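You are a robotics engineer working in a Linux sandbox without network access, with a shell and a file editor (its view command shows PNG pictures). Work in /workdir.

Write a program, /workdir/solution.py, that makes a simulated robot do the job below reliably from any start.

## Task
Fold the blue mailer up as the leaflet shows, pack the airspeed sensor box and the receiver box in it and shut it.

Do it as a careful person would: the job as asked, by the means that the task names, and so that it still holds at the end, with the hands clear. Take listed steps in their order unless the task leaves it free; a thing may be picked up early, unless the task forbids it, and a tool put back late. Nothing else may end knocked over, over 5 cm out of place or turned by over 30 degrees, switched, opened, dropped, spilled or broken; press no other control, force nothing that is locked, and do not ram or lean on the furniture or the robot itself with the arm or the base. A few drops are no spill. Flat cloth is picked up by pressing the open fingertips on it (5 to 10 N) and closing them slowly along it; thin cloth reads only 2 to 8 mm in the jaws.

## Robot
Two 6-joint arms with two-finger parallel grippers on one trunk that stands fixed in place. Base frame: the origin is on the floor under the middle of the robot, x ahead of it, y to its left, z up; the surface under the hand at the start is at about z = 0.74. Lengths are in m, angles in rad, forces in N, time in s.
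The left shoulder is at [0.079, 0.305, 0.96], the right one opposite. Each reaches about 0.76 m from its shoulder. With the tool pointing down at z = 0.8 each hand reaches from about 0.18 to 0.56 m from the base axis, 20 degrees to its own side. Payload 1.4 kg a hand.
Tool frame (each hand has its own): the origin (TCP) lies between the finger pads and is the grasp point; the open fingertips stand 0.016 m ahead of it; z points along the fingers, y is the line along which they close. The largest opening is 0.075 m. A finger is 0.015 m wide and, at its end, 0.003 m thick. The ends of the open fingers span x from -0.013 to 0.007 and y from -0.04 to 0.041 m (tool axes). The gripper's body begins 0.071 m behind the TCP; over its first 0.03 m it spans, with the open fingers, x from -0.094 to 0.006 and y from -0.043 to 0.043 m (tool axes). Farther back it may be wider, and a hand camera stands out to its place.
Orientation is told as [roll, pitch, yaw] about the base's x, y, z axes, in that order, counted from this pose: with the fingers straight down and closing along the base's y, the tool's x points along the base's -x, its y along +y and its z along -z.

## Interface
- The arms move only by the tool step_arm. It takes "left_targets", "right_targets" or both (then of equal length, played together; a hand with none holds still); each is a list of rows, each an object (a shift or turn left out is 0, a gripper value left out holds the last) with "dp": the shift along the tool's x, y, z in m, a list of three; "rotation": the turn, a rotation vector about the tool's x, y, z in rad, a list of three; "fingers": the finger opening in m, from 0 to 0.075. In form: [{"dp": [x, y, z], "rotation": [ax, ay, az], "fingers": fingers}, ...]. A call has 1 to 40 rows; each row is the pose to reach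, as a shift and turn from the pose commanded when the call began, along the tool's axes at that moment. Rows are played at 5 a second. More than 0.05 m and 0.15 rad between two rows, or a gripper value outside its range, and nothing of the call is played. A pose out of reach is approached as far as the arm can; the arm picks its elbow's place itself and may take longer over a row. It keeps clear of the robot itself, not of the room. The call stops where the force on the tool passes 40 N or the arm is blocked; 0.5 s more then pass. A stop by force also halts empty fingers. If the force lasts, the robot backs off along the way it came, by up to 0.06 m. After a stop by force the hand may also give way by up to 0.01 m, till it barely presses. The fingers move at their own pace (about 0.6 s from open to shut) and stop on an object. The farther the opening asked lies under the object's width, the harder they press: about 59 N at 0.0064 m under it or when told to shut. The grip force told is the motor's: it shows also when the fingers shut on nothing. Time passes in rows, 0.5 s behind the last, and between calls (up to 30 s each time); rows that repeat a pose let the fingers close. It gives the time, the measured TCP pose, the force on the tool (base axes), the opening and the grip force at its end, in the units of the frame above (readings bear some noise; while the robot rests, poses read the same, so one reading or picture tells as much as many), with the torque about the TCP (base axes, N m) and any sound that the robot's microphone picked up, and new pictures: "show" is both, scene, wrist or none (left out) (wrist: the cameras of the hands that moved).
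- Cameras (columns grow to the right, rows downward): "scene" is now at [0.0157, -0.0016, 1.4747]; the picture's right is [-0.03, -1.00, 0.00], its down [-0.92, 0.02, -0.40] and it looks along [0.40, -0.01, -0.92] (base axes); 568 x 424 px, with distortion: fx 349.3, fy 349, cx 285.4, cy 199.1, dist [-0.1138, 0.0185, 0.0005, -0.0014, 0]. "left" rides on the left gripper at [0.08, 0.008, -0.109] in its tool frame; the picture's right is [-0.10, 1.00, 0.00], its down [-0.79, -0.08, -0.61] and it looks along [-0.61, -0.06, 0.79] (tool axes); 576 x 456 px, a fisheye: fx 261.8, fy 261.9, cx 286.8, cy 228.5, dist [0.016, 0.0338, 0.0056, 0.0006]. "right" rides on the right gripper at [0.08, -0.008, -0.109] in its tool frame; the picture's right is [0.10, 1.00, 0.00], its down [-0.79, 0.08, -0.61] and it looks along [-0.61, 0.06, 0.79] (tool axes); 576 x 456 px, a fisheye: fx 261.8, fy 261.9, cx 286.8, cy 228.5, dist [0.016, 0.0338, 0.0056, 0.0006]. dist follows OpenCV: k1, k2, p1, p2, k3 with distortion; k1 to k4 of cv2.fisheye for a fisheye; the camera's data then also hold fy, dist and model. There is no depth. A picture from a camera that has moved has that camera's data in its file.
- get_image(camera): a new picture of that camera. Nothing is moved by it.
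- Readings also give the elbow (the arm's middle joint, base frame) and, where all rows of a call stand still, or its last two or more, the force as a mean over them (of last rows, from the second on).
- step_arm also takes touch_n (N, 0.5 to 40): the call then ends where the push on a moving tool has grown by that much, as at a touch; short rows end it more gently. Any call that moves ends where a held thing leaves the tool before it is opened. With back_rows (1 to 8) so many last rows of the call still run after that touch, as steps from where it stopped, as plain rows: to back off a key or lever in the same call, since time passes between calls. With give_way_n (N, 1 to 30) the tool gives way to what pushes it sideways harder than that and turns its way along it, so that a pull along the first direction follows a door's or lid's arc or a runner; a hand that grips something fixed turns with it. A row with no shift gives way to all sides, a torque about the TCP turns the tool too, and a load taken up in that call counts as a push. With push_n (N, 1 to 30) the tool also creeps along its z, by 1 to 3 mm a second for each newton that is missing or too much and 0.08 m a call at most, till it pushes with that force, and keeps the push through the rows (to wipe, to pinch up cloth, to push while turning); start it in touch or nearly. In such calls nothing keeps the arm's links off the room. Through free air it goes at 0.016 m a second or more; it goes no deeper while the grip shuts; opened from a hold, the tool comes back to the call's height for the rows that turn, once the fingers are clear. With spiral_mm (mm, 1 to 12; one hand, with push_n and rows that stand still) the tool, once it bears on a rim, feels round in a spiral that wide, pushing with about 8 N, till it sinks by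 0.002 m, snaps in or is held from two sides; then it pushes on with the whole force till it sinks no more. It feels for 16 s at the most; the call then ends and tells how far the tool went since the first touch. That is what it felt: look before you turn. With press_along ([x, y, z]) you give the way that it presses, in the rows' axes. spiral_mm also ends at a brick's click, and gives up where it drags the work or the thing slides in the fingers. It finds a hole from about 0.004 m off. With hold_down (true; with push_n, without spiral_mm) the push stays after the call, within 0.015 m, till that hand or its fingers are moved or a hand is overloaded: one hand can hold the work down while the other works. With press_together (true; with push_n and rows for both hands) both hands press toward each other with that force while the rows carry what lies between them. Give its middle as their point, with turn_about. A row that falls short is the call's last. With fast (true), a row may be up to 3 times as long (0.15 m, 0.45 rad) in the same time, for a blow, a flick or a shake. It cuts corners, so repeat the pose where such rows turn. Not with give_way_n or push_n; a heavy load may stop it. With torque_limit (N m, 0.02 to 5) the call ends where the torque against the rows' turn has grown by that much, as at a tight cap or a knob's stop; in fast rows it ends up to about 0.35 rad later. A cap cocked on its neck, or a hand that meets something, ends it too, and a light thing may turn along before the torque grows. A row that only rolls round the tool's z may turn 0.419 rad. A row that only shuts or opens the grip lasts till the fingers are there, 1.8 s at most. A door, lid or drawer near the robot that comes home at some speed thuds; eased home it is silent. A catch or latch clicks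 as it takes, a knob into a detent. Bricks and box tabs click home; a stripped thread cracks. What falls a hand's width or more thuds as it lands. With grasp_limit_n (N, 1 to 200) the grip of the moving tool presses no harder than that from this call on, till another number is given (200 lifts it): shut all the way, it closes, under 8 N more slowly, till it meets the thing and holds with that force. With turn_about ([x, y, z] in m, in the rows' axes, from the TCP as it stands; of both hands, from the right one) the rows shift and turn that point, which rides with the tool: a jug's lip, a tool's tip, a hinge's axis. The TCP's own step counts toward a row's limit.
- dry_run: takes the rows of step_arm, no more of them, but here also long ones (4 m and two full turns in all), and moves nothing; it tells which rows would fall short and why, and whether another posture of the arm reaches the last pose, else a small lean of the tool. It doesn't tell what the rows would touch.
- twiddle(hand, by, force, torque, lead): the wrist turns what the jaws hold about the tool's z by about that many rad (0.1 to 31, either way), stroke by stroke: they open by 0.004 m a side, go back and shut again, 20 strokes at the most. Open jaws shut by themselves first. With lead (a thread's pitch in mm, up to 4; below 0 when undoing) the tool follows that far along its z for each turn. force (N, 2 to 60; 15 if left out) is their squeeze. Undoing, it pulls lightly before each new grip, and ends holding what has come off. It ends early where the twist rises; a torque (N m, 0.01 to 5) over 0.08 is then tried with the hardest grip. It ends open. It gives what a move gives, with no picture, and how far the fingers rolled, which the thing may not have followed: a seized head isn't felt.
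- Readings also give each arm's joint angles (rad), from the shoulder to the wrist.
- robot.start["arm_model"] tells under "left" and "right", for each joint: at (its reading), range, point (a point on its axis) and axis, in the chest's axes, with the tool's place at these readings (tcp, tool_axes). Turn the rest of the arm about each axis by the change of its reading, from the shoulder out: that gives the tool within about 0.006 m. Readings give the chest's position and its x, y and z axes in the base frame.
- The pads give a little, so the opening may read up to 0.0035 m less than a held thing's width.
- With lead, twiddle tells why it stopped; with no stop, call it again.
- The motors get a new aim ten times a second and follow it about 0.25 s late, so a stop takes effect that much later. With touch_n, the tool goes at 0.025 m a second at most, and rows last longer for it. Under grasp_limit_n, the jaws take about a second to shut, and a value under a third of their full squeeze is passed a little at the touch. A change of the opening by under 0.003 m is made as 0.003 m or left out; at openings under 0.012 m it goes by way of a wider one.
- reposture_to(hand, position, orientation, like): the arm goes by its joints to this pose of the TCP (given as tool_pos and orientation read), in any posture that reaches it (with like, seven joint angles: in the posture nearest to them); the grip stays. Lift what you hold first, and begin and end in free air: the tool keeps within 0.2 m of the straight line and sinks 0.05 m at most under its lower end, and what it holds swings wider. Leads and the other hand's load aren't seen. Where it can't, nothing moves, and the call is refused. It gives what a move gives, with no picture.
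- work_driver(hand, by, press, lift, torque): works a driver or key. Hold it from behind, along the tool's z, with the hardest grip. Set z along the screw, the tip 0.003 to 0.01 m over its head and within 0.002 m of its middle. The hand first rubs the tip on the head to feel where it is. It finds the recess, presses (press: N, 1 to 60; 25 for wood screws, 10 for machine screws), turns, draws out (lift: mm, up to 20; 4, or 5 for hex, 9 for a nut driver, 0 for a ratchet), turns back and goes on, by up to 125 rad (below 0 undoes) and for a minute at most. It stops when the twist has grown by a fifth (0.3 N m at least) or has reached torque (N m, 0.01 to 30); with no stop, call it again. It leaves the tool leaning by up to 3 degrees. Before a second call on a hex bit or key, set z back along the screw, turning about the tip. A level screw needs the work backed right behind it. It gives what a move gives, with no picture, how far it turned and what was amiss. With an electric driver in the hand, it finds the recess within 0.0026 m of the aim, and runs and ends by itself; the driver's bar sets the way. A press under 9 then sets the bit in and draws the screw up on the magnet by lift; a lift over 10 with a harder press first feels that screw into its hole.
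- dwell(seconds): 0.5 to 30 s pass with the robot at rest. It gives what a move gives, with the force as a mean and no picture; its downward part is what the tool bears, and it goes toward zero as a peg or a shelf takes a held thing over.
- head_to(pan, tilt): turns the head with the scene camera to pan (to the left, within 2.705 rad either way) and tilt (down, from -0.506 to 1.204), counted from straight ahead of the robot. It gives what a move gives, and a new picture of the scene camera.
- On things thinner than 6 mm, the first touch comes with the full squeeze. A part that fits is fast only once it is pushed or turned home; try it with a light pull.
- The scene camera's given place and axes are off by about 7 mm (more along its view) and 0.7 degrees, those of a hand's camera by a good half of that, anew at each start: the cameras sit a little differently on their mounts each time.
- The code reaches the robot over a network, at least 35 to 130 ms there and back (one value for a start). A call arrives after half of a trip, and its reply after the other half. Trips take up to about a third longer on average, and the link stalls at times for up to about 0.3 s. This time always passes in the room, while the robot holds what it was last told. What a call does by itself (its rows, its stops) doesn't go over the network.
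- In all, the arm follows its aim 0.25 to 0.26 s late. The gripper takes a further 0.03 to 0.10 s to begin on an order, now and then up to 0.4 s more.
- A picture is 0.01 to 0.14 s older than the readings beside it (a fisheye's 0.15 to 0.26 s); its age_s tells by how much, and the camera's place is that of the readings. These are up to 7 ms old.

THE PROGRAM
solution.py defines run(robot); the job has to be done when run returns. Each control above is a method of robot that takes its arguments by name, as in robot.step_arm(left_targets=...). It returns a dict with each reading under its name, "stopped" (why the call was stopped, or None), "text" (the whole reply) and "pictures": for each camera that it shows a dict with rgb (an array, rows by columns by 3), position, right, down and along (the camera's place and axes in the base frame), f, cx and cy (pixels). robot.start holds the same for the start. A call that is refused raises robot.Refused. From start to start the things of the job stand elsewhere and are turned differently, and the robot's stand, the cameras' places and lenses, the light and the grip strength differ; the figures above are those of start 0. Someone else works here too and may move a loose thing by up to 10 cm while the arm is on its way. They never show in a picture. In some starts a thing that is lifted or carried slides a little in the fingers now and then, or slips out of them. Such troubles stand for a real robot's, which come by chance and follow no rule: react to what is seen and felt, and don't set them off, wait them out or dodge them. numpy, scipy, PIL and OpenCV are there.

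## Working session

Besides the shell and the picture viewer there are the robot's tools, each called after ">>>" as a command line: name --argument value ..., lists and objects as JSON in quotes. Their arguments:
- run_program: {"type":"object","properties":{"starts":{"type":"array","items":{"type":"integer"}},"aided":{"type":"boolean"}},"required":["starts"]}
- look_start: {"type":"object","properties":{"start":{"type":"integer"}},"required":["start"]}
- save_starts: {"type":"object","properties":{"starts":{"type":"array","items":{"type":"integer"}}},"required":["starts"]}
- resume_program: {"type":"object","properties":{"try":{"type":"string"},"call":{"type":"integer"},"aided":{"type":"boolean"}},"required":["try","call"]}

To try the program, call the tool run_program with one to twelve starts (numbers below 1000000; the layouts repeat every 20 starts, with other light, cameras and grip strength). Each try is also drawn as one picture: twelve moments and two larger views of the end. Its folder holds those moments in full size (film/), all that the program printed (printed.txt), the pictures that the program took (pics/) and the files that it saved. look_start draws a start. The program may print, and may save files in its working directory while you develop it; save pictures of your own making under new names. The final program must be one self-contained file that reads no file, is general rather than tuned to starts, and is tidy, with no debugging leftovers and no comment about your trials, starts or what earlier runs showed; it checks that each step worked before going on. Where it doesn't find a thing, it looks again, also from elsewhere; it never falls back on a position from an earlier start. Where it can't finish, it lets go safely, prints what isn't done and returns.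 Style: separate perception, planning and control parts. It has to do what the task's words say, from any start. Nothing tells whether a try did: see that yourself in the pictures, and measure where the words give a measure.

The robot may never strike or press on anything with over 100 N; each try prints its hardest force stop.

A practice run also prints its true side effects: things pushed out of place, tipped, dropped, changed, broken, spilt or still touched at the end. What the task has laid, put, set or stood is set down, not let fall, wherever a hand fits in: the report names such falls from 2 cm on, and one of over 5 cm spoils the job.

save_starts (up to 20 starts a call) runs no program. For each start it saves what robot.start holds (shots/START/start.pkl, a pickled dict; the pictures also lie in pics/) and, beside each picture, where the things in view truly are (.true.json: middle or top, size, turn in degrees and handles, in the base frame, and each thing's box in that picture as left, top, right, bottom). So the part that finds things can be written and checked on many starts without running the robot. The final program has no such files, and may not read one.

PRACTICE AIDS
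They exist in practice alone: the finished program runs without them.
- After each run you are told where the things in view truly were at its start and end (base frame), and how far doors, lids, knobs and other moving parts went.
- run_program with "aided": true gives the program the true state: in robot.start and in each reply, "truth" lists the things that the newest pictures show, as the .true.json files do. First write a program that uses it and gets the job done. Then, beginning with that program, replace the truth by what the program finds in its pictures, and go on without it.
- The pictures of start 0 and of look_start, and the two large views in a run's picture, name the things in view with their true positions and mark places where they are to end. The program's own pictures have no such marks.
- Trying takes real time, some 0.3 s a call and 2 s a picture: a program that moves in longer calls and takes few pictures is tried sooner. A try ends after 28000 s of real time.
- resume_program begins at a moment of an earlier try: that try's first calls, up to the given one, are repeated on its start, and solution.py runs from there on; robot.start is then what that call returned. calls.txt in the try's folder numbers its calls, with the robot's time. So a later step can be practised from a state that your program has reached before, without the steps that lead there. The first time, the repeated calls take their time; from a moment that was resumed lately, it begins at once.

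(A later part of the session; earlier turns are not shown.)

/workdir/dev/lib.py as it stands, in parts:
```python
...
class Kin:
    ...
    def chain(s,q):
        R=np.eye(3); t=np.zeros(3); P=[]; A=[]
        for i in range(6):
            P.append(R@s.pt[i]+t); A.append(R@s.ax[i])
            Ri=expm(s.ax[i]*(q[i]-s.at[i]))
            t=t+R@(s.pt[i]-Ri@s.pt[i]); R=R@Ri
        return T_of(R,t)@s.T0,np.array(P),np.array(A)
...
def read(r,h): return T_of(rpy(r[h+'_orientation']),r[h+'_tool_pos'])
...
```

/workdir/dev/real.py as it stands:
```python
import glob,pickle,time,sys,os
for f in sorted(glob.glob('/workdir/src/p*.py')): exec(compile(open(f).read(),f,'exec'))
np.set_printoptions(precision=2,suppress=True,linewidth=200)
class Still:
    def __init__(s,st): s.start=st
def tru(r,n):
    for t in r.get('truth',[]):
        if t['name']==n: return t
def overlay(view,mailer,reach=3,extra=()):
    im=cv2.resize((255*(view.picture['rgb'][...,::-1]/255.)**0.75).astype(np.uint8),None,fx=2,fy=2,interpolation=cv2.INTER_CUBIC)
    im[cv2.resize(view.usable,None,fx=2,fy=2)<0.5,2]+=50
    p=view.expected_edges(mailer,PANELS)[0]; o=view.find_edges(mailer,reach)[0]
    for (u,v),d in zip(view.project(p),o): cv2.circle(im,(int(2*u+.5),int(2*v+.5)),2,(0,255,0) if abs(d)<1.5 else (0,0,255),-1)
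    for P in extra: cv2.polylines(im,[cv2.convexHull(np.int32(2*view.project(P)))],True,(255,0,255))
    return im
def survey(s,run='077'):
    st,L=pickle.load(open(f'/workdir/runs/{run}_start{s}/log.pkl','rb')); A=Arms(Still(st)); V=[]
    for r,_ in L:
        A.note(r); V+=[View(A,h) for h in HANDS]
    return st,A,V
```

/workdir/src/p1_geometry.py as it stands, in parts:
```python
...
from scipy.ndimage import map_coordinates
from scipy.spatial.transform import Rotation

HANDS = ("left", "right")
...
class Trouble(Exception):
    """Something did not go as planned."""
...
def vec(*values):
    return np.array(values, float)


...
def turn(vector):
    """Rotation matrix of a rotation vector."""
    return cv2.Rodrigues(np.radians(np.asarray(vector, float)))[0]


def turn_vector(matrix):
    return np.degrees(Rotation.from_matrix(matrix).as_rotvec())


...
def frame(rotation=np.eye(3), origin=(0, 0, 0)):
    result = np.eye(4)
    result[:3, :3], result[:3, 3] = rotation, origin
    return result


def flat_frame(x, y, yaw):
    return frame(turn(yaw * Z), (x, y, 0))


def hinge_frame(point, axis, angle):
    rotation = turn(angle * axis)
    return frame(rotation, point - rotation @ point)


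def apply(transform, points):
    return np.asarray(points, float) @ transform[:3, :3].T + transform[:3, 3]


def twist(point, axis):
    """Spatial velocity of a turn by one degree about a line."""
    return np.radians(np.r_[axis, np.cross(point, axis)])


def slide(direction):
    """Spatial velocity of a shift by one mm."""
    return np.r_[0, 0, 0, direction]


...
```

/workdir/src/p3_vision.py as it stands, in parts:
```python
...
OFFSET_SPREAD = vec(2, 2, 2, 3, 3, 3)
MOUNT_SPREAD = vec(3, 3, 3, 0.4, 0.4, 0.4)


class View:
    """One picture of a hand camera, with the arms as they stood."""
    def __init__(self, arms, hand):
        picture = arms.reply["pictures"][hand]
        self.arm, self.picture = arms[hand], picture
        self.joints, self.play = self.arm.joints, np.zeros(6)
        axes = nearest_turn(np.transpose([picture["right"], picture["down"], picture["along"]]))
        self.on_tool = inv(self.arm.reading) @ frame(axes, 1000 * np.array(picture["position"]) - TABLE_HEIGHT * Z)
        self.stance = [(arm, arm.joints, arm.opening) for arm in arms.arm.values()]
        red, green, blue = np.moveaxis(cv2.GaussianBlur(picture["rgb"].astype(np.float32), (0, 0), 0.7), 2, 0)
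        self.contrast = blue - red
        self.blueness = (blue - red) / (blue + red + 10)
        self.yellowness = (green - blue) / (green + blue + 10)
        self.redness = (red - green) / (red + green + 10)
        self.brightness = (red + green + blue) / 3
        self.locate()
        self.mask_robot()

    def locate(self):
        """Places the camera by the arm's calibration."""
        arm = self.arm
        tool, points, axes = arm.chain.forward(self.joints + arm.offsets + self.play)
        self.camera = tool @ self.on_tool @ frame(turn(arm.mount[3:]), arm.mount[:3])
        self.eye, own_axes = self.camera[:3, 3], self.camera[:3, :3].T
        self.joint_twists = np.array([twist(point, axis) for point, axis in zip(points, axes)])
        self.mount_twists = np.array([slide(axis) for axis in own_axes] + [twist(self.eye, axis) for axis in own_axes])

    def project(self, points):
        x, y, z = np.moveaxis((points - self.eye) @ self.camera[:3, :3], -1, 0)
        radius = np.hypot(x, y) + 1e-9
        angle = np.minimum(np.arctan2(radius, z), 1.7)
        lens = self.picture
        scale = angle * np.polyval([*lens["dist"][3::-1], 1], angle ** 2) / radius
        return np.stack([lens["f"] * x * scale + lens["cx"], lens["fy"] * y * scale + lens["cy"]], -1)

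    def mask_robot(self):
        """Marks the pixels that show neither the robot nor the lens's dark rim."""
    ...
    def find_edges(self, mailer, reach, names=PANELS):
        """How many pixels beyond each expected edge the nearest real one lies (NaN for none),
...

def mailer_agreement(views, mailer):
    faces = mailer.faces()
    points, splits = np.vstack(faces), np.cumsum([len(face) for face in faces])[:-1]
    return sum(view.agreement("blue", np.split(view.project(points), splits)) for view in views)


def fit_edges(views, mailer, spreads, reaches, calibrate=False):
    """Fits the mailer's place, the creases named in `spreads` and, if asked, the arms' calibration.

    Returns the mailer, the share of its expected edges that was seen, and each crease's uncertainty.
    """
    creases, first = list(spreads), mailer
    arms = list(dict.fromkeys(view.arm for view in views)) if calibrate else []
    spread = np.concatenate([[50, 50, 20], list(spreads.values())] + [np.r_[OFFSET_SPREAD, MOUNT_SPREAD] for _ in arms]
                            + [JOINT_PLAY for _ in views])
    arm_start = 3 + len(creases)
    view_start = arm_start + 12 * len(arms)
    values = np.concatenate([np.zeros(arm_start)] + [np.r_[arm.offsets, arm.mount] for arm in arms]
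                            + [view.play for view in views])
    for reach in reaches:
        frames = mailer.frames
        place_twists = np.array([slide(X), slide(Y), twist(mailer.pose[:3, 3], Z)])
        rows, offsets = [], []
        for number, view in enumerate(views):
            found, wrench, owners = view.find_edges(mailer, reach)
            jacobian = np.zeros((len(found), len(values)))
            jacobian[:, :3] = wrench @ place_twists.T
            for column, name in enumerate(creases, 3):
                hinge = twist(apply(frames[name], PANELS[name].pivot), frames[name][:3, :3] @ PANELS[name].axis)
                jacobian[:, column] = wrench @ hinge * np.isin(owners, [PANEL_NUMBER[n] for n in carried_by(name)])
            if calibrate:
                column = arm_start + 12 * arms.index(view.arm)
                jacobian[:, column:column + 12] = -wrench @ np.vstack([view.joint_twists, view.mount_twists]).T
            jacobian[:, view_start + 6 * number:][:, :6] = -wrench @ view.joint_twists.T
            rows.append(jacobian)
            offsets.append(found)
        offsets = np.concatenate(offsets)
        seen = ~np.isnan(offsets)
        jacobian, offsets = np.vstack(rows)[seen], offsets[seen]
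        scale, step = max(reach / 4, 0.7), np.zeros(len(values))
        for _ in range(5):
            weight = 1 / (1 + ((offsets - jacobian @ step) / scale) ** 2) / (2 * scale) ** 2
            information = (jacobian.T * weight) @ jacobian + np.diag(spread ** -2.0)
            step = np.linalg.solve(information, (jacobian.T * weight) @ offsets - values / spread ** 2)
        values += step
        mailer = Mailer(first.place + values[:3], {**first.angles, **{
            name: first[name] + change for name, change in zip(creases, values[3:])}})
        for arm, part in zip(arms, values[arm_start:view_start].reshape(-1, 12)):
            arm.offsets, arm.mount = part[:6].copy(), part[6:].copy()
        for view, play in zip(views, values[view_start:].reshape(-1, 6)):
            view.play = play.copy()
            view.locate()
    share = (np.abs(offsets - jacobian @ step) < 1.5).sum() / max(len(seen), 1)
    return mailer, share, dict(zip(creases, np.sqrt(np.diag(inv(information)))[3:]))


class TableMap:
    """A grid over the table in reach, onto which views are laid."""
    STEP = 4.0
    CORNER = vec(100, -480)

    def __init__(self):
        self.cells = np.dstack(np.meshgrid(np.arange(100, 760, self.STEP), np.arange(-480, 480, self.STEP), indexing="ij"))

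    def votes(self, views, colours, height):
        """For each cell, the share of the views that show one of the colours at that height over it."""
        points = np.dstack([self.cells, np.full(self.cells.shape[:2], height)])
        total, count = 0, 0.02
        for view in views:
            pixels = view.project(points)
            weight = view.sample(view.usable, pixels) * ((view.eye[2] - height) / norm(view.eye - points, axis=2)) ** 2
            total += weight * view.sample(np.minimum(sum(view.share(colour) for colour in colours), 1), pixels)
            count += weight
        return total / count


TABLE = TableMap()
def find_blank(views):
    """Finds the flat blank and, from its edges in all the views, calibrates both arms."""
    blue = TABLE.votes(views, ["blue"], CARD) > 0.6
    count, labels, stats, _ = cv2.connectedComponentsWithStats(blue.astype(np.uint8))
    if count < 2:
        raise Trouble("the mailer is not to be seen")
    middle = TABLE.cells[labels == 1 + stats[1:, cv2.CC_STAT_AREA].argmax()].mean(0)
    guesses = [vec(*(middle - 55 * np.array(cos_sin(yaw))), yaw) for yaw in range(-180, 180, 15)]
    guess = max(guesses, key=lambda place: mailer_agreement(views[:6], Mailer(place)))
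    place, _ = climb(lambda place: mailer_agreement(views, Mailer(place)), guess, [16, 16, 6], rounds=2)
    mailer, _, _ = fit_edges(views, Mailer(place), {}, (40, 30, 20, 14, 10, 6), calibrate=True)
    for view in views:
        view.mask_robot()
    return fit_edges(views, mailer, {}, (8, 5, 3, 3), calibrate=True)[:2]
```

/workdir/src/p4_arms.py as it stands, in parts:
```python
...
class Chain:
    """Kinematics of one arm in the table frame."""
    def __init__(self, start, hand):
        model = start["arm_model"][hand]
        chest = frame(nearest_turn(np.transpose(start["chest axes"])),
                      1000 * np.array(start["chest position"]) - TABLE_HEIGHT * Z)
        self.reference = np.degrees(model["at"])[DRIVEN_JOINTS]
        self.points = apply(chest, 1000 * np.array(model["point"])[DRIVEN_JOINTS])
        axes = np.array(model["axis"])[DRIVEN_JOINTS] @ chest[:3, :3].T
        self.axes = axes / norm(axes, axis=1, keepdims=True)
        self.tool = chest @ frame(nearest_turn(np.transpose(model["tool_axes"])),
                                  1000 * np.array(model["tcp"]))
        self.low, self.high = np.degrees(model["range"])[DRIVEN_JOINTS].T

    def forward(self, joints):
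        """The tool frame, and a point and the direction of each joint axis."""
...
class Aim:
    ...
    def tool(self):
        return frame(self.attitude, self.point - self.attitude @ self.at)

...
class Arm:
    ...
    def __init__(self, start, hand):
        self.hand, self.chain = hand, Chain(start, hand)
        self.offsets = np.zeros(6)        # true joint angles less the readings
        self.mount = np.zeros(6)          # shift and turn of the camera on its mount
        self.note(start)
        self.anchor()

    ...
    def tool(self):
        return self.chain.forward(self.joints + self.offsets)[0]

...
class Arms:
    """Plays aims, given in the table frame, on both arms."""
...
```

View /workdir/tmp/a.png

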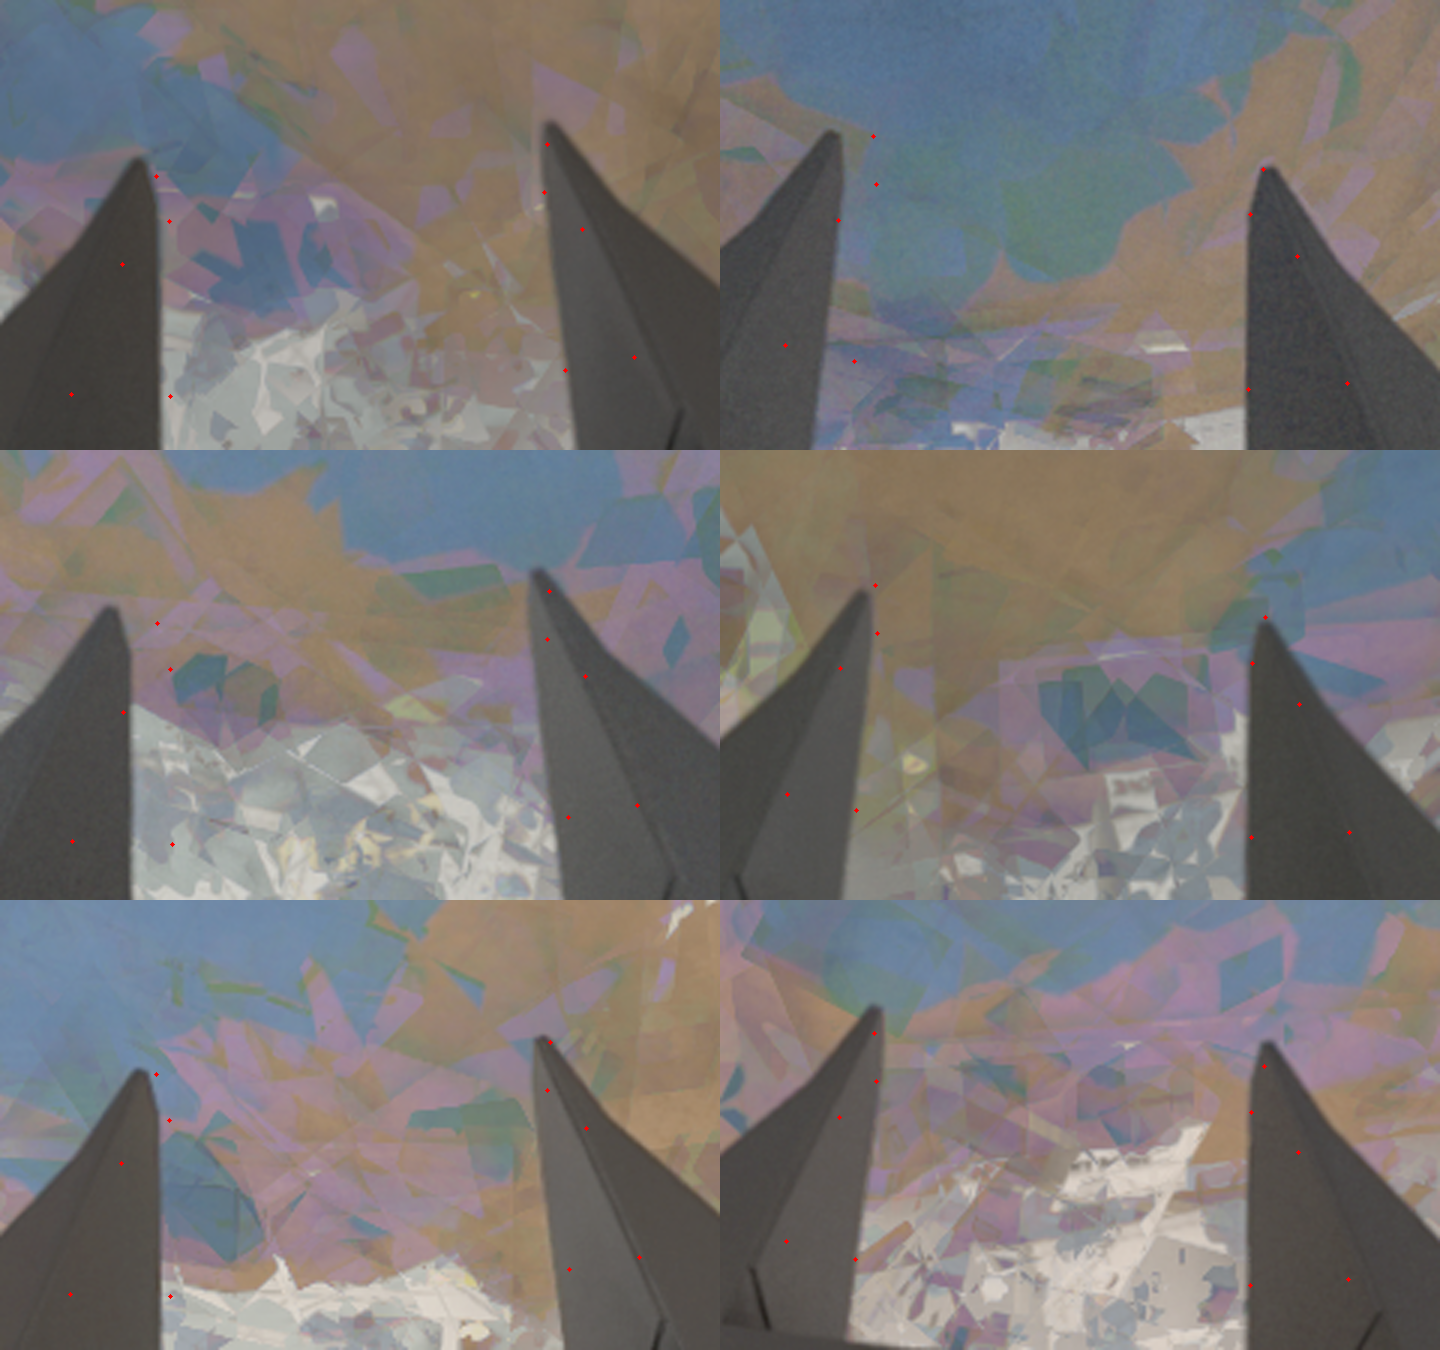

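```bash
cd /workdir; cat > tmp/t8.py <<'E'
exec(open('/workdir/dev/real.py').read())
from scipy.optimize import least_squares
def tip(im,guess):
    u,v=np.int32(guess); R=30
    w=cv2.resize(im[v-R:v+R,u-R:u+R],None,fx=4,fy=4,interpolation=cv2.INTER_LINEAR)
    lo=np.percentile(w,3); hi=np.median(w[:160])
    dark=(w<(lo+hi)/2).astype(np.uint8)
    n,lab,stats,_=cv2.connectedComponentsWithStats(dark)
    k=1+stats[1:,4].argmax(); r,c=np.nonzero(lab==k)
    return np.array([c[:480].mean(),r[:480].mean()])/4-3/8+[u-R,v-R],lo,hi,w,dark
obs=[];ims=[]
for s in range(20):
    st=pickle.load(open(f'shots/{s}/start.pkl','rb')); A=Arms(Still(st))
    for h in HANDS:
        v=View(A,h); T=A[h].tool; row=[]
        for sg in (-1,1):
            g=v.project(apply(T,(2,sg*39,15))); p,lo,hi,w,d=tip(v.brightness,g); row.append(p)
            w=cv2.cvtColor(np.uint8(255*(w/255)**.6),cv2.COLOR_GRAY2BGR); cv2.circle(w,np.int32((p-np.int32(g)+30+3/8)*4),4,(0,0,255),-1); ims.append(cv2.resize(w,None,fx=.4,fy=.4))
        obs.append((s,h,v,T,np.array(row),A[h].opening))
cv2.imwrite('tmp/a.png',np.vstack([np.hstack(ims[i:i+16]) for i in range(0,80,16)]))
def res(p): return np.array([(v.project(apply(T,[(p[0],-p[1]-w/2,p[2]),(p[0],p[1]+w/2,p[2])]))-o).ravel() for s,h,v,T,o,w in obs])
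r=least_squares(lambda p:res(p).ravel(),[2,1,15],loss='soft_l1',f_scale=5); print(r.x); R=res(r.x); print(R.std(0)); print(R.round(0)[:12])
E
python tmp/t8.py
```

```text
[-8.54 10.86 41.84]
[10.23 12.29 10.42 10.97]
[[  3.  -5.   5.  20.]
 [  8.  -6.   2.  -7.]
 [  8.  23.  -6. -10.]
 [  0.  -4.  -3.  -4.]
 [ 13.  -3.   9.  -2.]
 [ -2. -10.  -2.   3.]
 [  1.  -8.   8.  19.]
 [-10.  -7. -18.  -3.]
 [ -1.  -5.   8.  -5.]
 [  6.  -6.  26.  13.]
 [ -9.  -3. -22.  20.]
 [ -3. -15.   4. -13.]]
```

View /workdir/tmp/a.png

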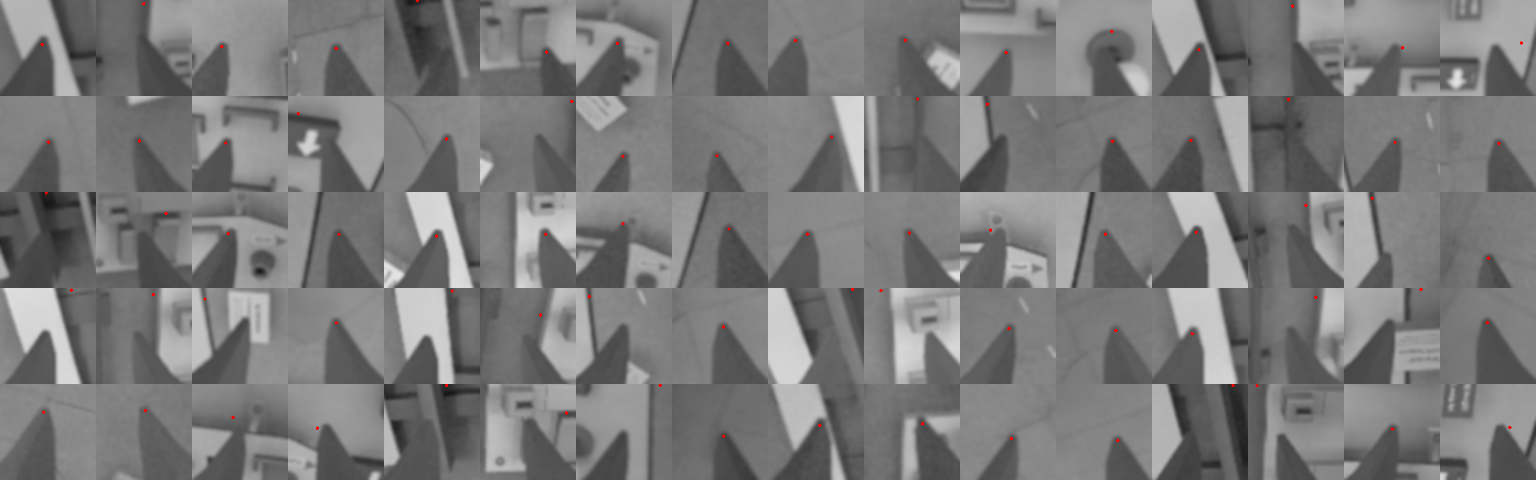

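```bash
cd /workdir; cat > tmp/t8.py <<'E'
exec(open('/workdir/dev/real.py').read())
from scipy.optimize import least_squares
def tip(im,guess):
    u,v=np.int32(guess); R=30
    w=cv2.resize(im[v-R:v+R,u-R:u+R],None,fx=4,fy=4,interpolation=cv2.INTER_LINEAR)
    lo=np.percentile(w,3); hi=np.median(w[:160])
    dark=(w<(lo+hi)/2).astype(np.uint8)
    n,lab,stats,_=cv2.connectedComponentsWithStats(dark)
    k=1+stats[1:,4].argmax(); r,c=np.nonzero(lab==k)
    return np.array([c[:480].mean(),r[:480].mean()])/4-3/8+[u-R,v-R],lo,hi,w,dark
obs=[];ims=[]
for s in (0,2,7,11,12,14):
    st,A,V=survey(s)
    for h in HANDS:
        vs=[v for v in V if v.arm is A[h] and v.stance[HANDS.index(h)][2]>70]; v=vs[0]
        T=A[h].chain.forward(v.joints)[0]; row=[]; im=np.median([v.brightness+np.abs(v.contrast) for v in vs],0)
        for sg in (-1,1):
            g=v.project(apply(T,(2,sg*39,15))); p,lo,hi,w,d=tip(im,g); row.append(p)
            w=cv2.cvtColor(np.uint8(255*(w.clip(0,255)/255)**.6),cv2.COLOR_GRAY2BGR); cv2.circle(w,np.int32((p-np.int32(g)+30+3/8)*4),4,(0,0,255),-1); ims.append(cv2.resize(w,None,fx=.5,fy=.5))
        obs.append((s,h,v,T,np.array(row),v.stance[HANDS.index(h)][2]))
cv2.imwrite('tmp/a.png',np.vstack([np.hstack(ims[i:i+12]) for i in range(0,24,12)]))
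def res(p): return np.array([(v.project(apply(T,[(p[0],-p[1]-w/2,p[2]),(p[0],p[1]+w/2,p[2])]))-o).ravel() for s,h,v,T,o,w in obs])
r=least_squares(lambda p:res([p[0],1.2,p[1]]).ravel(),[2,15]); print(r.x); R=res([r.x[0],1.2,r.x[1]]); print(R.std(0)); print(R.round(1)[:12])
for s in range(20):
    st=pickle.load(open(f'shots/{s}/start.pkl','rb')); print(s,st['chest position'],np.array(st['chest axes'])[2],st['pictures']['left']['f'],st['pictures']['left']['dist'][:1],end=' | ')
E
python tmp/t8.py
```

```text
[ 6.01 11.48]
[5.86 4.86 4.9  5.02]
[[  1.5   3.4   2.    3.9]
 [ 10.7  -1.4   2.5  -1.5]
 [ 11.5   3.5   7.1   4.2]
 [  1.2  -5.    4.3  -4. ]
 [  3.7   0.4   2.2   0.5]
 [ -2.1  -1.   -3.4  -1. ]
 [  0.7   5.9   3.8   5.7]
 [  3.8 -12.5   3.4 -13.4]
 [  1.2  -0.7   6.1  -1.2]
 [ -3.3   5.7   3.1   5.6]
 [-11.8  -1.1 -11.   -1. ]
 [ -0.8   2.8  -4.2   2.1]]
0 [0.0002, 0.0, 0.9598] [0. 0. 1.] 261.8 [0.02] | 1 [0.0, -0.0001, 0.9598] [0. 0. 1.] 261.8 [0.02] | 2 [0.0002, 0.0001, 0.96] [0. 0. 1.] 261.8 [0.02] | 3 [0.0001, 0.0, 0.9601] [0. 0. 1.] 261.8 [0.02] | 4 [-0.0001, -0.0001, 0.96] [0. 0. 1.] 261.8 [0.02] | 5 [0.0, -0.0001, 0.96] [0. 0. 1.] 261.8 [0.02] | 6 [-0.0, 0.0001, 0.9599] [0. 0. 1.] 261.8 [0.02] | 7 [0.0002, 0.0, 0.9599] [0. 0. 1.] 261.8 [0.02] | 8 [-0.0, -0.0002, 0.96] [0. 0. 1.] 261.8 [0.02] | 9 [0.0001, 0.0001, 0.96] [0. 0. 1.] 261.8 [0.02] | 10 [-0.0001, 0.0002, 0.96] [0. 0. 1.] 261.8 [0.02] | 11 [-0.0001, -0.0002, 0.96] [0. 0. 1.] 261.8 [0.02] | 12 [0.0, -0.0001, 0.96] [0. 0. 1.] 261.8 [0.02] | 13 [0.0001, 0.0002, 0.9601] [0. 0. 1.] 261.8 [0.02] | 14 [0.0, 0.0, 0.96] [0. 0. 1.] 261.8 [0.02] | 15 [0.0, 0.0, 0.96] [0. 0. 1.] 261.8 [0.02] | 16 [-0.0001, -0.0, 0.9601] [0. 0. 1.] 261.8 [0.02] | 17 [-0.0001, -0.0001, 0.9598] [0. 0. 1.] 261.8 [0.02] | 18 [-0.0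, 0.0, 0.9599] [0. 0. 1.] 261.8 [0.02] | 19 [0.0001, -0.0001, 0.96] [0. 0. 1.] 261.8 [0.02] | 
```

View /workdir/tmp/a.png

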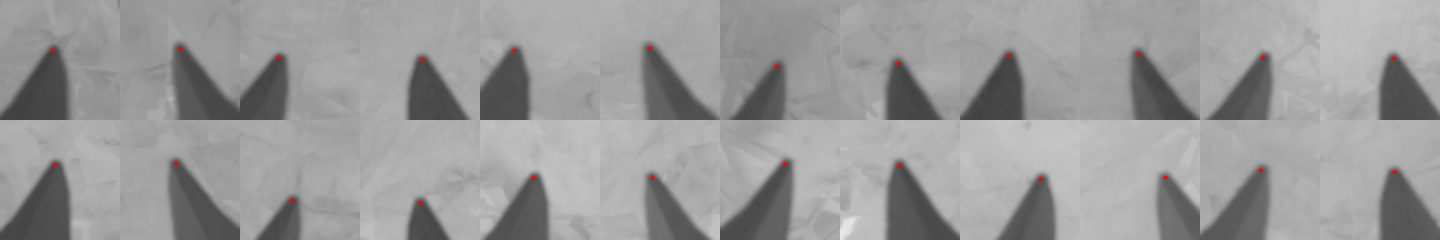

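```bash
cd /workdir; python - <<'E'
import re
p='src/p3_vision.py'; s=open(p).read()
s=s.replace('''MOUNT_SPREAD = vec(3, 3, 3, 0.4, 0.4, 0.4)
''','''MOUNT_SPREAD = vec(3, 3, 3, 0.4, 0.4, 0.4)
TIP_MARK = vec(5.5, 1.5, 12.5)                         # the corner of a fingertip that the camera sees
''')
s=s.replace('''        self.camera = tool @ self.on_tool @ frame(turn(arm.mount[3:]), arm.mount[:3])
        self.eye, own_axes = self.camera[:3, 3], self.camera[:3, :3].T
''','''        tips = TIP_MARK * [1, 0, 1]
        self.camera = tool @ hinge_frame(tips, arm.swivel, 1) @ self.on_tool @ frame(turn(arm.mount[3:]), arm.mount[:3])
        self.eye = self.camera[:3, 3]
''')
s=s.replace('''        self.mount_twists = np.array([slide(axis) for axis in own_axes] + [twist(self.eye, axis) for axis in own_axes])
''','''        self.swivel_twists = np.array([twist(apply(tool, tips), axis) for axis in tool[:3, :3].T])
''')
s=s.replace("[np.r_[OFFSET_SPREAD, MOUNT_SPREAD] for _ in arms]","[np.r_[OFFSET_SPREAD, MOUNT_SPREAD[3:]] for _ in arms]")
s=s.replace("12 * len(arms)","9 * len(arms)").replace("np.r_[arm.offsets, arm.mount]","np.r_[arm.offsets, arm.swivel]").replace("12 * arms.index","9 * arms.index").replace("column:column + 12","column:column + 9").replace("view.mount_twists","view.swivel_twists").replace("reshape(-1, 12)","reshape(-1, 9)").replace("arm.offsets, arm.mount = part","arm.offsets, arm.swivel = part")
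s=s.replace('''class TableMap:''','''def fit_mount(views):
    """Finds how one camera sits on its hand, from its open fingertips before changing backgrounds."""
    view, arm = views[0], views[0].arm
    image = np.median([each.brightness + np.abs(each.contrast) for each in views], 0)
    marks = apply(arm.chain.forward(view.joints + arm.offsets)[0],
                  [(TIP_MARK + view.opening / 2 * Y) * [1, sign, 1] for sign in (1, -1)])
    seen = []
    for corner in np.int32(view.project(marks)) - 30:
        patch = cv2.resize(image[corner[1]:, corner[0]:][:60, :60], None, fx=4, fy=4)
        dark = patch < (np.percentile(patch, 3) + np.median(patch[:160])) / 2
        seen.append(corner + (np.argwhere(largest_patch(dark))[:480, ::-1].mean(0) - 1.5) / 4)

    def misfit(mount):
        arm.mount = mount
        view.locate()
        return np.r_[(view.project(marks) - seen).ravel() / 0.4, mount / MOUNT_SPREAD]

    result = least_squares(misfit, np.zeros(6))
    arm.mount = result.x if result.cost < 20 else np.zeros(6)
    for each in views:
        each.locate()
    return result.cost < 20


class TableMap:''')
s=s.replace('''def mailer_agreement(''','''def largest_patch(mask):
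    count, labels, stats, _ = cv2.connectedComponentsWithStats(mask.astype(np.uint8))
    if count < 2:
        raise Trouble("nothing is to be seen where it is looked for")
    return labels == 1 + stats[1:, cv2.CC_STAT_AREA].argmax()


def mailer_agreement(''')
s=s.replace('''    blue = TABLE.votes(views, ["blue"], CARD) > 0.6
    count, labels, stats, _ = cv2.connectedComponentsWithStats(blue.astype(np.uint8))
    if count < 2:
        raise Trouble("the mailer is not to be seen")
    middle = TABLE.cells[labels == 1 + stats[1:, cv2.CC_STAT_AREA].argmax()].mean(0)
''','''    middle = TABLE.cells[largest_patch(TABLE.votes(views, ["blue"], CARD) > 0.6)].mean(0)
''')
s=s.replace("self.joints, self.play = self.arm.joints, np.zeros(6)","self.joints, self.opening, self.play = self.arm.joints, self.arm.opening, np.zeros(6)")
open(p,'w').write(s)
p='src/p4_arms.py'; s=open(p).read()
s=s.replace('''on its mount
''','''on its mount
        self.swivel = np.zeros(3)         # further turn of the camera about the fingertips
''')
open(p,'w').write(s)
p='src/p1_geometry.py'; s=open(p).read()
s=s.replace("from scipy.spatial.transform","from scipy.optimize import least_squares\nfrom scipy.spatial.transform")
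open(p,'w').write(s)
E
cat > tmp/t6.py <<'E'
exec(open('/workdir/dev/real.py').read())
out={}
for s in (0,2,7,11,12,14):
    t0=time.time(); st,A,V=survey(s); t1=time.time()
    for h in HANDS: assert fit_mount([v for v in V if v.arm is A[h] and v.opening>70])
    for v in V: v.locate(); v.mask_robot()
    m,sh=find_blank(V); t=tru(st,'blue mailer')
    print(s,'t %.1f %.1f'%(t1-t0,time.time()-t1),'share %.2f'%sh,m.place-[*(1000*np.array(t['centre'][:2])),t['yaw']+90],t['centre'])
    for h in HANDS: print('  ',A[h].offsets,A[h].mount,A[h].swivel,np.std([v.play for v in V if v.arm is A[h]],0))
    out[s]=(m,{h:(A[h].offsets,A[h].mount,A[h].swivel) for h in HANDS},[v.play for v in V])
    if s==12: cv2.imwrite('tmp/a.png',np.hstack([overlay(V[i],m)[:620,150:1000] for i in (6,9)]))
pickle.dump(out,open('tmp/cal.pkl','wb'))
E
python tmp/t6.py
```

```text
0 t 0.2 1.6 share 0.93 [-19.04 -17.2   -3.67] [0.315, -0.169, 0.741]
   [ 3.34 -0.55 -0.26 -2.2  -1.49 -1.83] [ 0.98  1.78 -0.31 -0.07  0.03  0.12] [0.01 0.02 0.07] [0.05 0.03 0.05 0.1  0.16 0.1 ]
   [-4.08 -0.14  1.96  4.89  0.72  0.53] [ 3.17 -1.63  7.98  0.03  0.13  0.1 ] [-0.17 -0.35 -0.3 ] [0.03 0.11 0.1  0.2  0.22 0.13]
2 t 0.2 1.5 share 0.90 [-1.59 -1.39 -0.23] [0.246, 0.1, 0.741]
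   [ 0.34 -0.41  0.21  0.29  1.02  4.39] [ 4.69  1.28  4.84 -0.08  0.24 -0.02] [ 0.05 -0.06  0.15] [0.04 0.09 0.08 0.1  0.12 0.13]
   [-0.56 -0.26  0.52  0.61 -0.41  0.11] [ 1.38 -2.04 -3.51  0.1   0.05  0.19] [-0.18 -0.09 -0.04] [0.06 0.03 0.05 0.09 0.13 0.12]
7 t 0.1 1.7 share 0.90 [1.31 9.87 0.85] [0.422, 0.048, 0.741]
   [-0.97 -0.01  0.25  0.49  0.86 -2.26] [ 1.53 -0.02  1.66 -0.01  0.08 -0.05] [-0.23 -0.43  0.23] [0.05 0.09 0.06 0.08 0.22 0.1 ]
   [ 1.17 -0.47  0.56 -2.35 -0.01  5.07] [-1.44 -0.73  1.34  0.02 -0.08  0.06] [-0.25 -0.   -0.15] [0.05 0.03 0.03 0.09 0.13 0.07]
11 t 0.1 1.5 share 0.93 [-10.6    4.58   0.61] [0.281, -0.11, 0.741]
   [-1.24 -0.13  0.6   3.65 -1.64 -7.92] [ 1.23  3.15 -3.08 -0.13  0.05 -0.04] [0.05 0.08 0.2 ] [0.05 0.06 0.04 0.11 0.2  0.06]
   [ 1.28 -0.43  0.85  1.43  1.71  6.81] [ 1.76 -6.54  0.01  0.31  0.11 -0.41] [ 0.2  -0.01 -0.18] [0.04 0.08 0.06 0.07 0.15 0.1 ]
12 t 0.1 1.6 share 0.91 [12.97 21.49  4.2 ] [0.314, -0.046, 0.741]
   [-2.9  -0.4   0.87  1.5   2.9  -0.82] [ 2.   -0.11 -5.05  0.02  0.08 -0.05] [0.03 0.27 0.1 ] [0.06 0.05 0.05 0.07 0.16 0.09]
   [ 3.8  -0.81  0.18 -6.68  0.05  1.78] [-0.1   3.64 -6.68 -0.12  0.03 -0.13] [ 0.47 -0.07 -0.42] [0.06 0.08 0.07 0.16 0.13 0.11]
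14 t 0.1 1.7 share 0.91 [-4.19  2.13 -0.04] [0.28, 0.036, 0.741]
   [ 0.63 -0.09  0.05  1.38  1.52 -3.12] [-5.85 -0.53 -0.9   0.03 -0.29  0.13] [-0.42 -0.32  0.26] [0.05 0.09 0.07 0.12 0.14 0.1 ]
   [ 0.06  0.47 -0.21  1.13 -0.82 -1.05] [-1.3   0.72  3.7  -0.05 -0.06 -0.08] [-0.07 -0.35 -0.28] [0.06 0.06 0.05 0.1  0.21 0.08]
```

```bash
cd /workdir; cat > tmp/t9.py <<'E'
exec(open('/workdir/dev/real.py').read())
cal=pickle.load(open('tmp/cal.pkl','rb'))
# per-view camera poses relative to the blank, by free fits
data={}
for s in (0,2,7,11,12,14):
    st,A,V=survey(s); m,c,plays=cal[s]; t=tru(st,'blue mailer')
    for h in HANDS: A[h].offsets,A[h].mount,A[h].swivel=c[h]
    for v,p in zip(V,plays): v.play=p; v.locate(); v.mask_robot()
    true=flat_frame(*(1000*np.array(t['centre'][:2])),t['yaw']+90)
    out=[]
    for v in V:
        for it in range(3):
            o,w,_=v.find_edges(m,3); k=~np.isnan(o); o,w=o[k],w[k]
            B=np.array([twist(v.eye,a) for a in np.eye(3)]+[slide(a) for a in np.eye(3)]); J=-w@B.T; x=np.zeros(6)
            for _ in range(5):
                W=1/(1+((o-J@x)/.5)**2); H=(J.T*W)@J; x=np.linalg.solve(H,(J.T*W)@o)
            v.camera=frame(turn(x[:3])@v.camera[:3,:3],v.eye+x[3:]); v.eye=v.camera[:3,3]
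        out.append((v.arm.hand,v.joints,v.on_tool,inv(m.pose)@v.camera,np.sqrt(np.diag(inv(H)))*.7,np.std(o[np.abs(o)<1.5]),len(o)))
    data[s]=(st,true,out,c)
    if s==0:
        for o in out: print(o[0],o[1],o[4],o[5].round(2),o[6])
pickle.dump(data,open('tmp/cams.pkl','wb'))
print(st['arm_model'])
E
python tmp/t9.py
```

```text
left [ 20.2   -2.6  109.36  56.08  85.69  21.82] [0.1  0.1  0.05 0.64 0.41 1.2 ] 0.34 244
right [ 19.8   -2.57 108.74  56.5   85.8   21.91] [0.11 0.07 0.05 0.44 0.85 0.32] 0.42 261
left [ 15.14   5.79 105.5   46.96  77.89 -27.47] [0.07 0.07 0.06 0.65 0.33 0.65] 0.37 307
right [ 15.17   6.18 105.23  46.61  77.98 -27.29] [0.13 0.07 0.06 0.56 0.75 0.5 ] 0.29 227
left [ 17.22  24.    90.4   57.39  66.45 -70.72] [0.06 0.07 0.08 0.76 0.37 0.59] 0.43 273
right [ 17.01  24.51  89.81  57.68  66.32 -70.95] [0.09 0.07 0.06 0.57 0.48 0.36] 0.35 209
left [ 29.71   0.14 138.62   9.38  73.1  -60.93] [0.05 0.06 0.06 0.48 0.29 0.47] 0.43 285
right [ 30.18   0.23 138.21   9.86  73.65 -60.39] [0.13 0.1  0.15 0.97 0.56 0.46] 0.36 170
left [ 13.67  28.38 106.27  37.46  59.49  -1.6 ] [0.05 0.05 0.05 0.38 0.23 0.39] 0.39 296
right [ 13.63  28.76 106.07  37.33  59.48  -1.72] [0.13 0.06 0.07 0.37 0.71 0.43] 0.37 174
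left [ 1.99 40.42 97.4  36.58 34.75 -0.22] [0.06 0.06 0.07 0.51 0.49 0.53] 0.36 245
right [ 2.   40.4  97.41 35.97 34.73  0.19] [0.2  0.08 0.11 0.49 0.83 0.79] 0.32 126
left [  4.21  21.76 143.2  -22.07  44.99  40.63] [0.07 0.11 0.09 0.37 0.83 0.83] 0.35 175
right [  4.2   22.12 143.   -22.08  45.33  39.9 ] [0.14 0.07 0.13 0.3  1.03 0.34] 0.3 134
left [ 33.28  16.83 116.41  23.53 104.12  30.38] [0.07 0.11 0.05 0.3  0.43 0.8 ] 0.37 176
right [ 33.27  16.74 116.9   23.28 104.38  30.77] [0.11 0.09 0.08 0.23 0.72 0.41] 0.35 176
left [ 4.82 33.54 84.46 60.72 75.04  4.99] [0.07 0.12 0.07 0.84 0.51 0.87] 0.37 205
right [ 4.63 34.04 83.98 60.52 75.06  4.79] [0.07 0.08 0.03 0.4  0.45 0.23] 0.36 213
left [  0.4  -12.88 132.46  40.96  64.48 -10.75] [0.07 0.06 0.06 0.57 0.41 0.68] 0.35 300
right [  0.37 -12.72 132.44  42.    64.52 -10.99] [0.08 0.05 0.05 0.31 0.5  0.35] 0.41 262
{'left': {'at': [-0.77737, 0.41766, 0.0, 1.42768, 1.28823, 1.58162, -0.7758], 'range': [[-2.58309, 3.01942], [-1.53589, 2.05949], [0.0, 0.0], [0.03491, 3.05433], [-1.53589, 1.53589], [0.03491, 3.10669], [-2.05949, 2.05949]], 'point': [[0.06, 0.3, -0.0409], [0.0743, 0.314, 0.0], [0.0743, 0.314, 0.0], [0.1506, 0.3891, 0.2413], [0.3303, 0.5659, 0.2327], [0.3588, 0.5941, 0.159], [0.3306, 0.5668, 0.1234]], 'axis': [[0.0, 0.0, -1.0], [-0.7014, 0.7128, 0.0], [0.0, 0.0, 0.0], [-0.7014, 0.7128, 0.0], [-0.7014, 0.7128, 0.0], [0.7127, 0.7014, 0.0081], [0.0019, -0.0134, 0.9999]], 'slides': [False, False, False, False, False, False, False], 'tcp': [0.2864, 0.5685, -0.0075], 'tool_axes': [[-1.0, -0.0017, 0.0019], [-0.0017, 0.9999, 0.0134], [-0.0019, 0.0134, -0.9999]]}, 'right': {'at': [0.72309, 0.20735, 0.0, 1.47201, 1.46171, 1.56573, 0.72274], 'range': [[-2.58309, 3.01942], [-1.53589, 2.05949], [0.0, 0.0], [0.03491, 3.05433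], [-1.53589, 1.53589], [0.03491, 3.10669], [-2.05949, 2.05949]], 'point': [[0.06, -0.3, -0.0409], [0.075, -0.2867, 0.0], [0.075, -0.2867, 0.0], [0.1157, -0.2508, 0.2583], [0.3032, -0.0853, 0.2914], [0.3329, -0.0592, 0.2174], [0.3032, -0.0852, 0.1821]], 'axis': [[0.0, 0.0, 1.0], [-0.6617, 0.7498, 0.0], [0.0, 0.0, 0.0], [-0.6617, 0.7498, 0.0], [-0.6617, 0.7498, 0.0], [-0.7498, -0.6617, -0.0004], [-0.003, 0.004, -1.0]], 'slides': [False, False, False, False, False, False, False], 'tcp': [0.2588, -0.0847, 0.0513], 'tool_axes': [[-1.0, -0.0003, 0.003], [-0.0003, 1.0, 0.004], [-0.003, 0.004, -1.0]]}}
```

```bash
cd /workdir; cat > tmp/t10.py <<'E'
exec(open('/workdir/dev/real.py').read())
data=pickle.load(open('tmp/cams.pkl','rb'))
for s,(st,true,out,c) in data.items():
    for h in HANDS:
        ch=Chain(st,h); O=[o for o in out if o[0]==h]
        def res(p,free):
            R=[]
            for _,q,on,cam,*_ in O:
                C=ch.forward(q+p[:6])[0]@on@frame(turn(p[9:12]),p[6:9]); D=flat_frame(*p[12:15])@true@cam if free else true@cam
                tip=apply(inv(on),(0,0,12))
                R.append(np.r_[apply(C,tip)-apply(D,tip),turn_vector(C[:3,:3]@D[:3,:3].T)*4])
            return np.array(R)
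        for free in (0,1):
            r=least_squares(lambda p:np.r_[res(p,free).ravel(),(p[6:12]-c[h][1])/[1,1,1,.4,.4,.4],p[12:]/[50,50,10]],np.zeros(15)); R=res(r.x,free)
            print(s,h[0],free,r.x[:6],r.x[6:12]-c[h][1],r.x[12:] if free else '',R.std(0),round(r.cost,1), np.sqrt(np.diag(inv(r.jac.T@r.jac)))[[0,12,13,14]] if free else '')
            if s==12 and not free: print(R)
E
python tmp/t10.py
```

```text
0 l 0 [ 0.17 -1.85  1.92 -2.79 -1.41 -1.62] [-0.07  1.26 -3.92 -0.23  0.12  0.12]  [0.91 2.   2.5  0.6  0.75 0.69] 77.2 
0 l 1 [ 0.9  -0.26 -0.53 -2.18 -1.56 -1.76] [-0.35  0.61 -1.4   0.07  0.    0.15] [ 5.3  -0.95 -1.16] [0.84 1.05 1.21 0.42 0.59 0.56] 22.2 [ 5.98 31.52  5.99  6.  ]
0 r 0 [-1.75  3.18 -3.64  6.47  0.62 -0.24] [ 1.1  -1.35  6.26  0.45  0.7  -0.05]  [2.33 3.93 4.63 1.02 2.17 0.64] 297.2 
0 r 1 [-2.94 -0.07  1.44  5.2   0.83  0.32] [ 0.65 -1.17  2.09 -0.24  0.42  0.03] [-11.66   2.17  -2.34] [1.68 1.21 1.37 0.58 1.   0.64] 45.3 [ 5.3  28.03  6.84  5.32]
2 l 0 [-0.04 -0.39  0.19  0.2   1.07  4.4 ] [-0.6   0.23 -0.51  0.06 -0.14  0.15]  [0.7  1.46 1.62 0.62 0.95 0.94] 38.2 
2 l 1 [ 0.12 -0.29  0.02  0.24  1.07  4.51] [-0.68  0.06 -0.29  0.07 -0.14  0.18] [ 0.13 -0.9  -0.07] [0.71 1.53 1.59 0.62 0.9  0.9 ] 37.8 [ 5.56 29.21  5.95  5.56]
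2 r 0 [-0.48  0.07 -0.2   1.01 -0.42 -0.05] [ 0.01 -0.69  0.9  -0.14  0.13  0.09]  [0.98 1.31 1.98 0.82 0.63 0.7 ] 42.7 
2 r 1 [-0.99 -0.62  0.9   0.75 -0.37 -0.21] [-0.2  -0.26 -0.23 -0.26  0.09  0.16] [-1.98 -1.65 -0.49] [1.01 1.1  1.61 0.8  0.51 0.79] 32.7 [ 5.78 30.14  6.42  5.79]
7 l 0 [ 0.19  0.08 -0.37  0.69  0.93 -1.82] [-0.98 -2.31  1.96 -0.25 -0.02  0.4 ]  [1.15 1.51 0.97 1.22 0.6  0.52] 42.6 
7 l 1 [-0.94 -0.49  0.69  0.49  0.93 -2.73] [-0.42 -1.16  0.53 -0.31 -0.03  0.15] [-0.48  6.8   0.38] [0.97 1.   0.87 0.67 0.74 0.69] 22.8 [ 5.95 30.41  6.4   5.95]
7 r 0 [ 0.06 -1.6   2.3  -2.68  0.09  4.54] [-0.2   0.61 -1.4  -0.22  0.25  0.28]  [1.1  0.9  1.44 0.53 0.38 0.62] 28.8 
7 r 1 [ 0.67 -0.66  0.8  -2.33  0.02  4.67] [ 0.1   0.    0.18 -0.05  0.31  0.19] [2.89 1.86 0.68] [0.55 0.78 0.58 0.42 0.42 0.45] 9.7 [ 6.4  33.76  6.6   6.42]
11 l 0 [-1.3   1.95 -3.09  4.98 -1.94 -8.44] [-0.55 -1.96  4.    0.49 -0.19  0.08]  [1.64 2.67 2.86 0.81 0.81 0.49] 118.1 
11 l 1 [-2.62 -0.18  0.3   4.17 -1.78 -8.6 ] [-0.12 -1.23  0.77  0.11 -0.06 -0.  ] [-6.63  2.88  1.51] [1.08 0.66 1.22 0.61 0.47 0.6 ] 22.3 [ 6.08 31.62  7.17  6.08]
11 r 0 [-0.27  0.56 -0.66  1.79  1.56  6.26] [ 1.03  0.17  0.95  0.37  0.13 -0.4 ]  [0.82 1.92 1.45 0.71 0.91 0.53] 44.8 
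11 r 1 [-0.45 -0.31  0.66  1.45  1.65  6.55] [ 0.92  0.17 -0.15  0.17  0.06 -0.39] [-3.33  1.28 -0.64] [0.68 1.37 1.17 0.6  0.61 0.55] 25.2 [ 5.84 30.77  6.57  5.85]
12 l 0 [ 0.8   0.99 -1.65  2.26  2.74 -1.01] [-0.64 -0.87  3.71  0.58 -0.26  0.07]  [1.27 2.1  2.26 0.67 0.93 0.51] 78.5 
[[ 0.06 -0.77  3.7  -0.3   1.15  0.42]
 [-0.17  1.58 -0.78 -0.55  0.06  0.7 ]
 [-3.17  0.24 -1.9  -0.02 -1.05 -0.37]
 [-1.22 -3.54  1.58 -0.96 -1.    1.07]
 [-0.96 -0.21 -2.23 -1.63 -0.35  0.46]
 [-1.81  2.25 -2.19 -0.51 -1.    0.12]
 [ 1.72  0.11 -0.44 -0.21 -1.98 -0.48]
 [-0.87 -3.1   2.22 -0.81  0.24  0.65]
 [-2.26  2.28 -2.65  0.14  0.78 -0.51]
 [-1.11  2.95  2.92  1.02  0.44  0.36]]
12 l 1 [-0.11 -0.63  0.93  1.64  2.88 -1.04] [-0.21 -0.3   1.27  0.27 -0.16 -0.03] [-5.22  1.88  1.17] [0.72 0.72 1.27 0.73 0.61 0.46] 20.4 [ 6.12 31.82  7.07  6.13]
12 r 0 [ 1.54 -4.52  6.09 -8.01  0.85  2.74] [ 0.67  1.48 -7.91 -1.12 -0.4  -0.5 ]  [2.7  4.72 5.6  1.62 2.16 0.91] 433.9 
[[  3.21  -4.63  -6.1   -0.49  -0.79   2.17]
 [  3.49  -0.62  -4.72   2.05   0.02   0.81]
 [  5.08  -0.22   5.03   1.42   1.99   3.03]
 [  0.33 -10.31  -3.97   3.01   1.36   2.13]
 [  2.62   0.04   4.89  -1.52   1.68   0.64]
 [  5.32   4.91   5.32  -2.     4.39   0.62]
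 [ -3.12   3.21   1.63  -0.82   4.81   0.17]
 [  0.33  -3.39   3.19  -0.44  -2.67   1.39]
 [  6.44   6.83   5.34  -1.83   0.07   1.94]
 [  2.18   1.57 -10.93   0.29   2.3    0.27]]
12 r 1 [ 2.54 -0.45  0.   -6.45  0.23  1.48] [ 1.03  0.48 -1.95 -0.31 -0.03 -0.46] [15.15 -3.36  3.03] [0.97 1.31 1.3  0.42 0.64 0.77] 32.3 [ 5.82 30.13  4.86  5.85]
14 l 0 [ 0.6   0.52 -1.11  1.71  1.42 -3.  ] [-1.11 -1.66  0.54 -0.06  0.17  0.59]  [1.17 1.4  1.65 0.62 0.52 0.57] 40.8 
14 l 1 [-0.35 -0.15  0.08  1.46  1.44 -3.65] [-0.66 -0.76 -0.88 -0.16  0.19  0.4 ] [-1.17  5.16  0.46] [0.78 0.95 1.45 0.65 0.4  0.65] 25.1 [ 6.16 31.67  6.58  6.15]
14 r 0 [-0.57  0.69 -0.89  1.49 -0.86 -1.8 ] [ 0.23 -1.62  1.3  -0.19  0.23  0.07]  [1.04 1.39 1.14 0.59 0.86 0.45] 31.5 
14 r 1 [-0.98  0.09  0.09  1.26 -0.82 -1.89] [ 0.06 -1.3   0.32 -0.3   0.19  0.12] [-1.86 -1.17 -0.43] [1.11 0.95 0.99 0.57 0.78 0.52] 23.6 [ 5.93 30.89  6.52  5.94]
```

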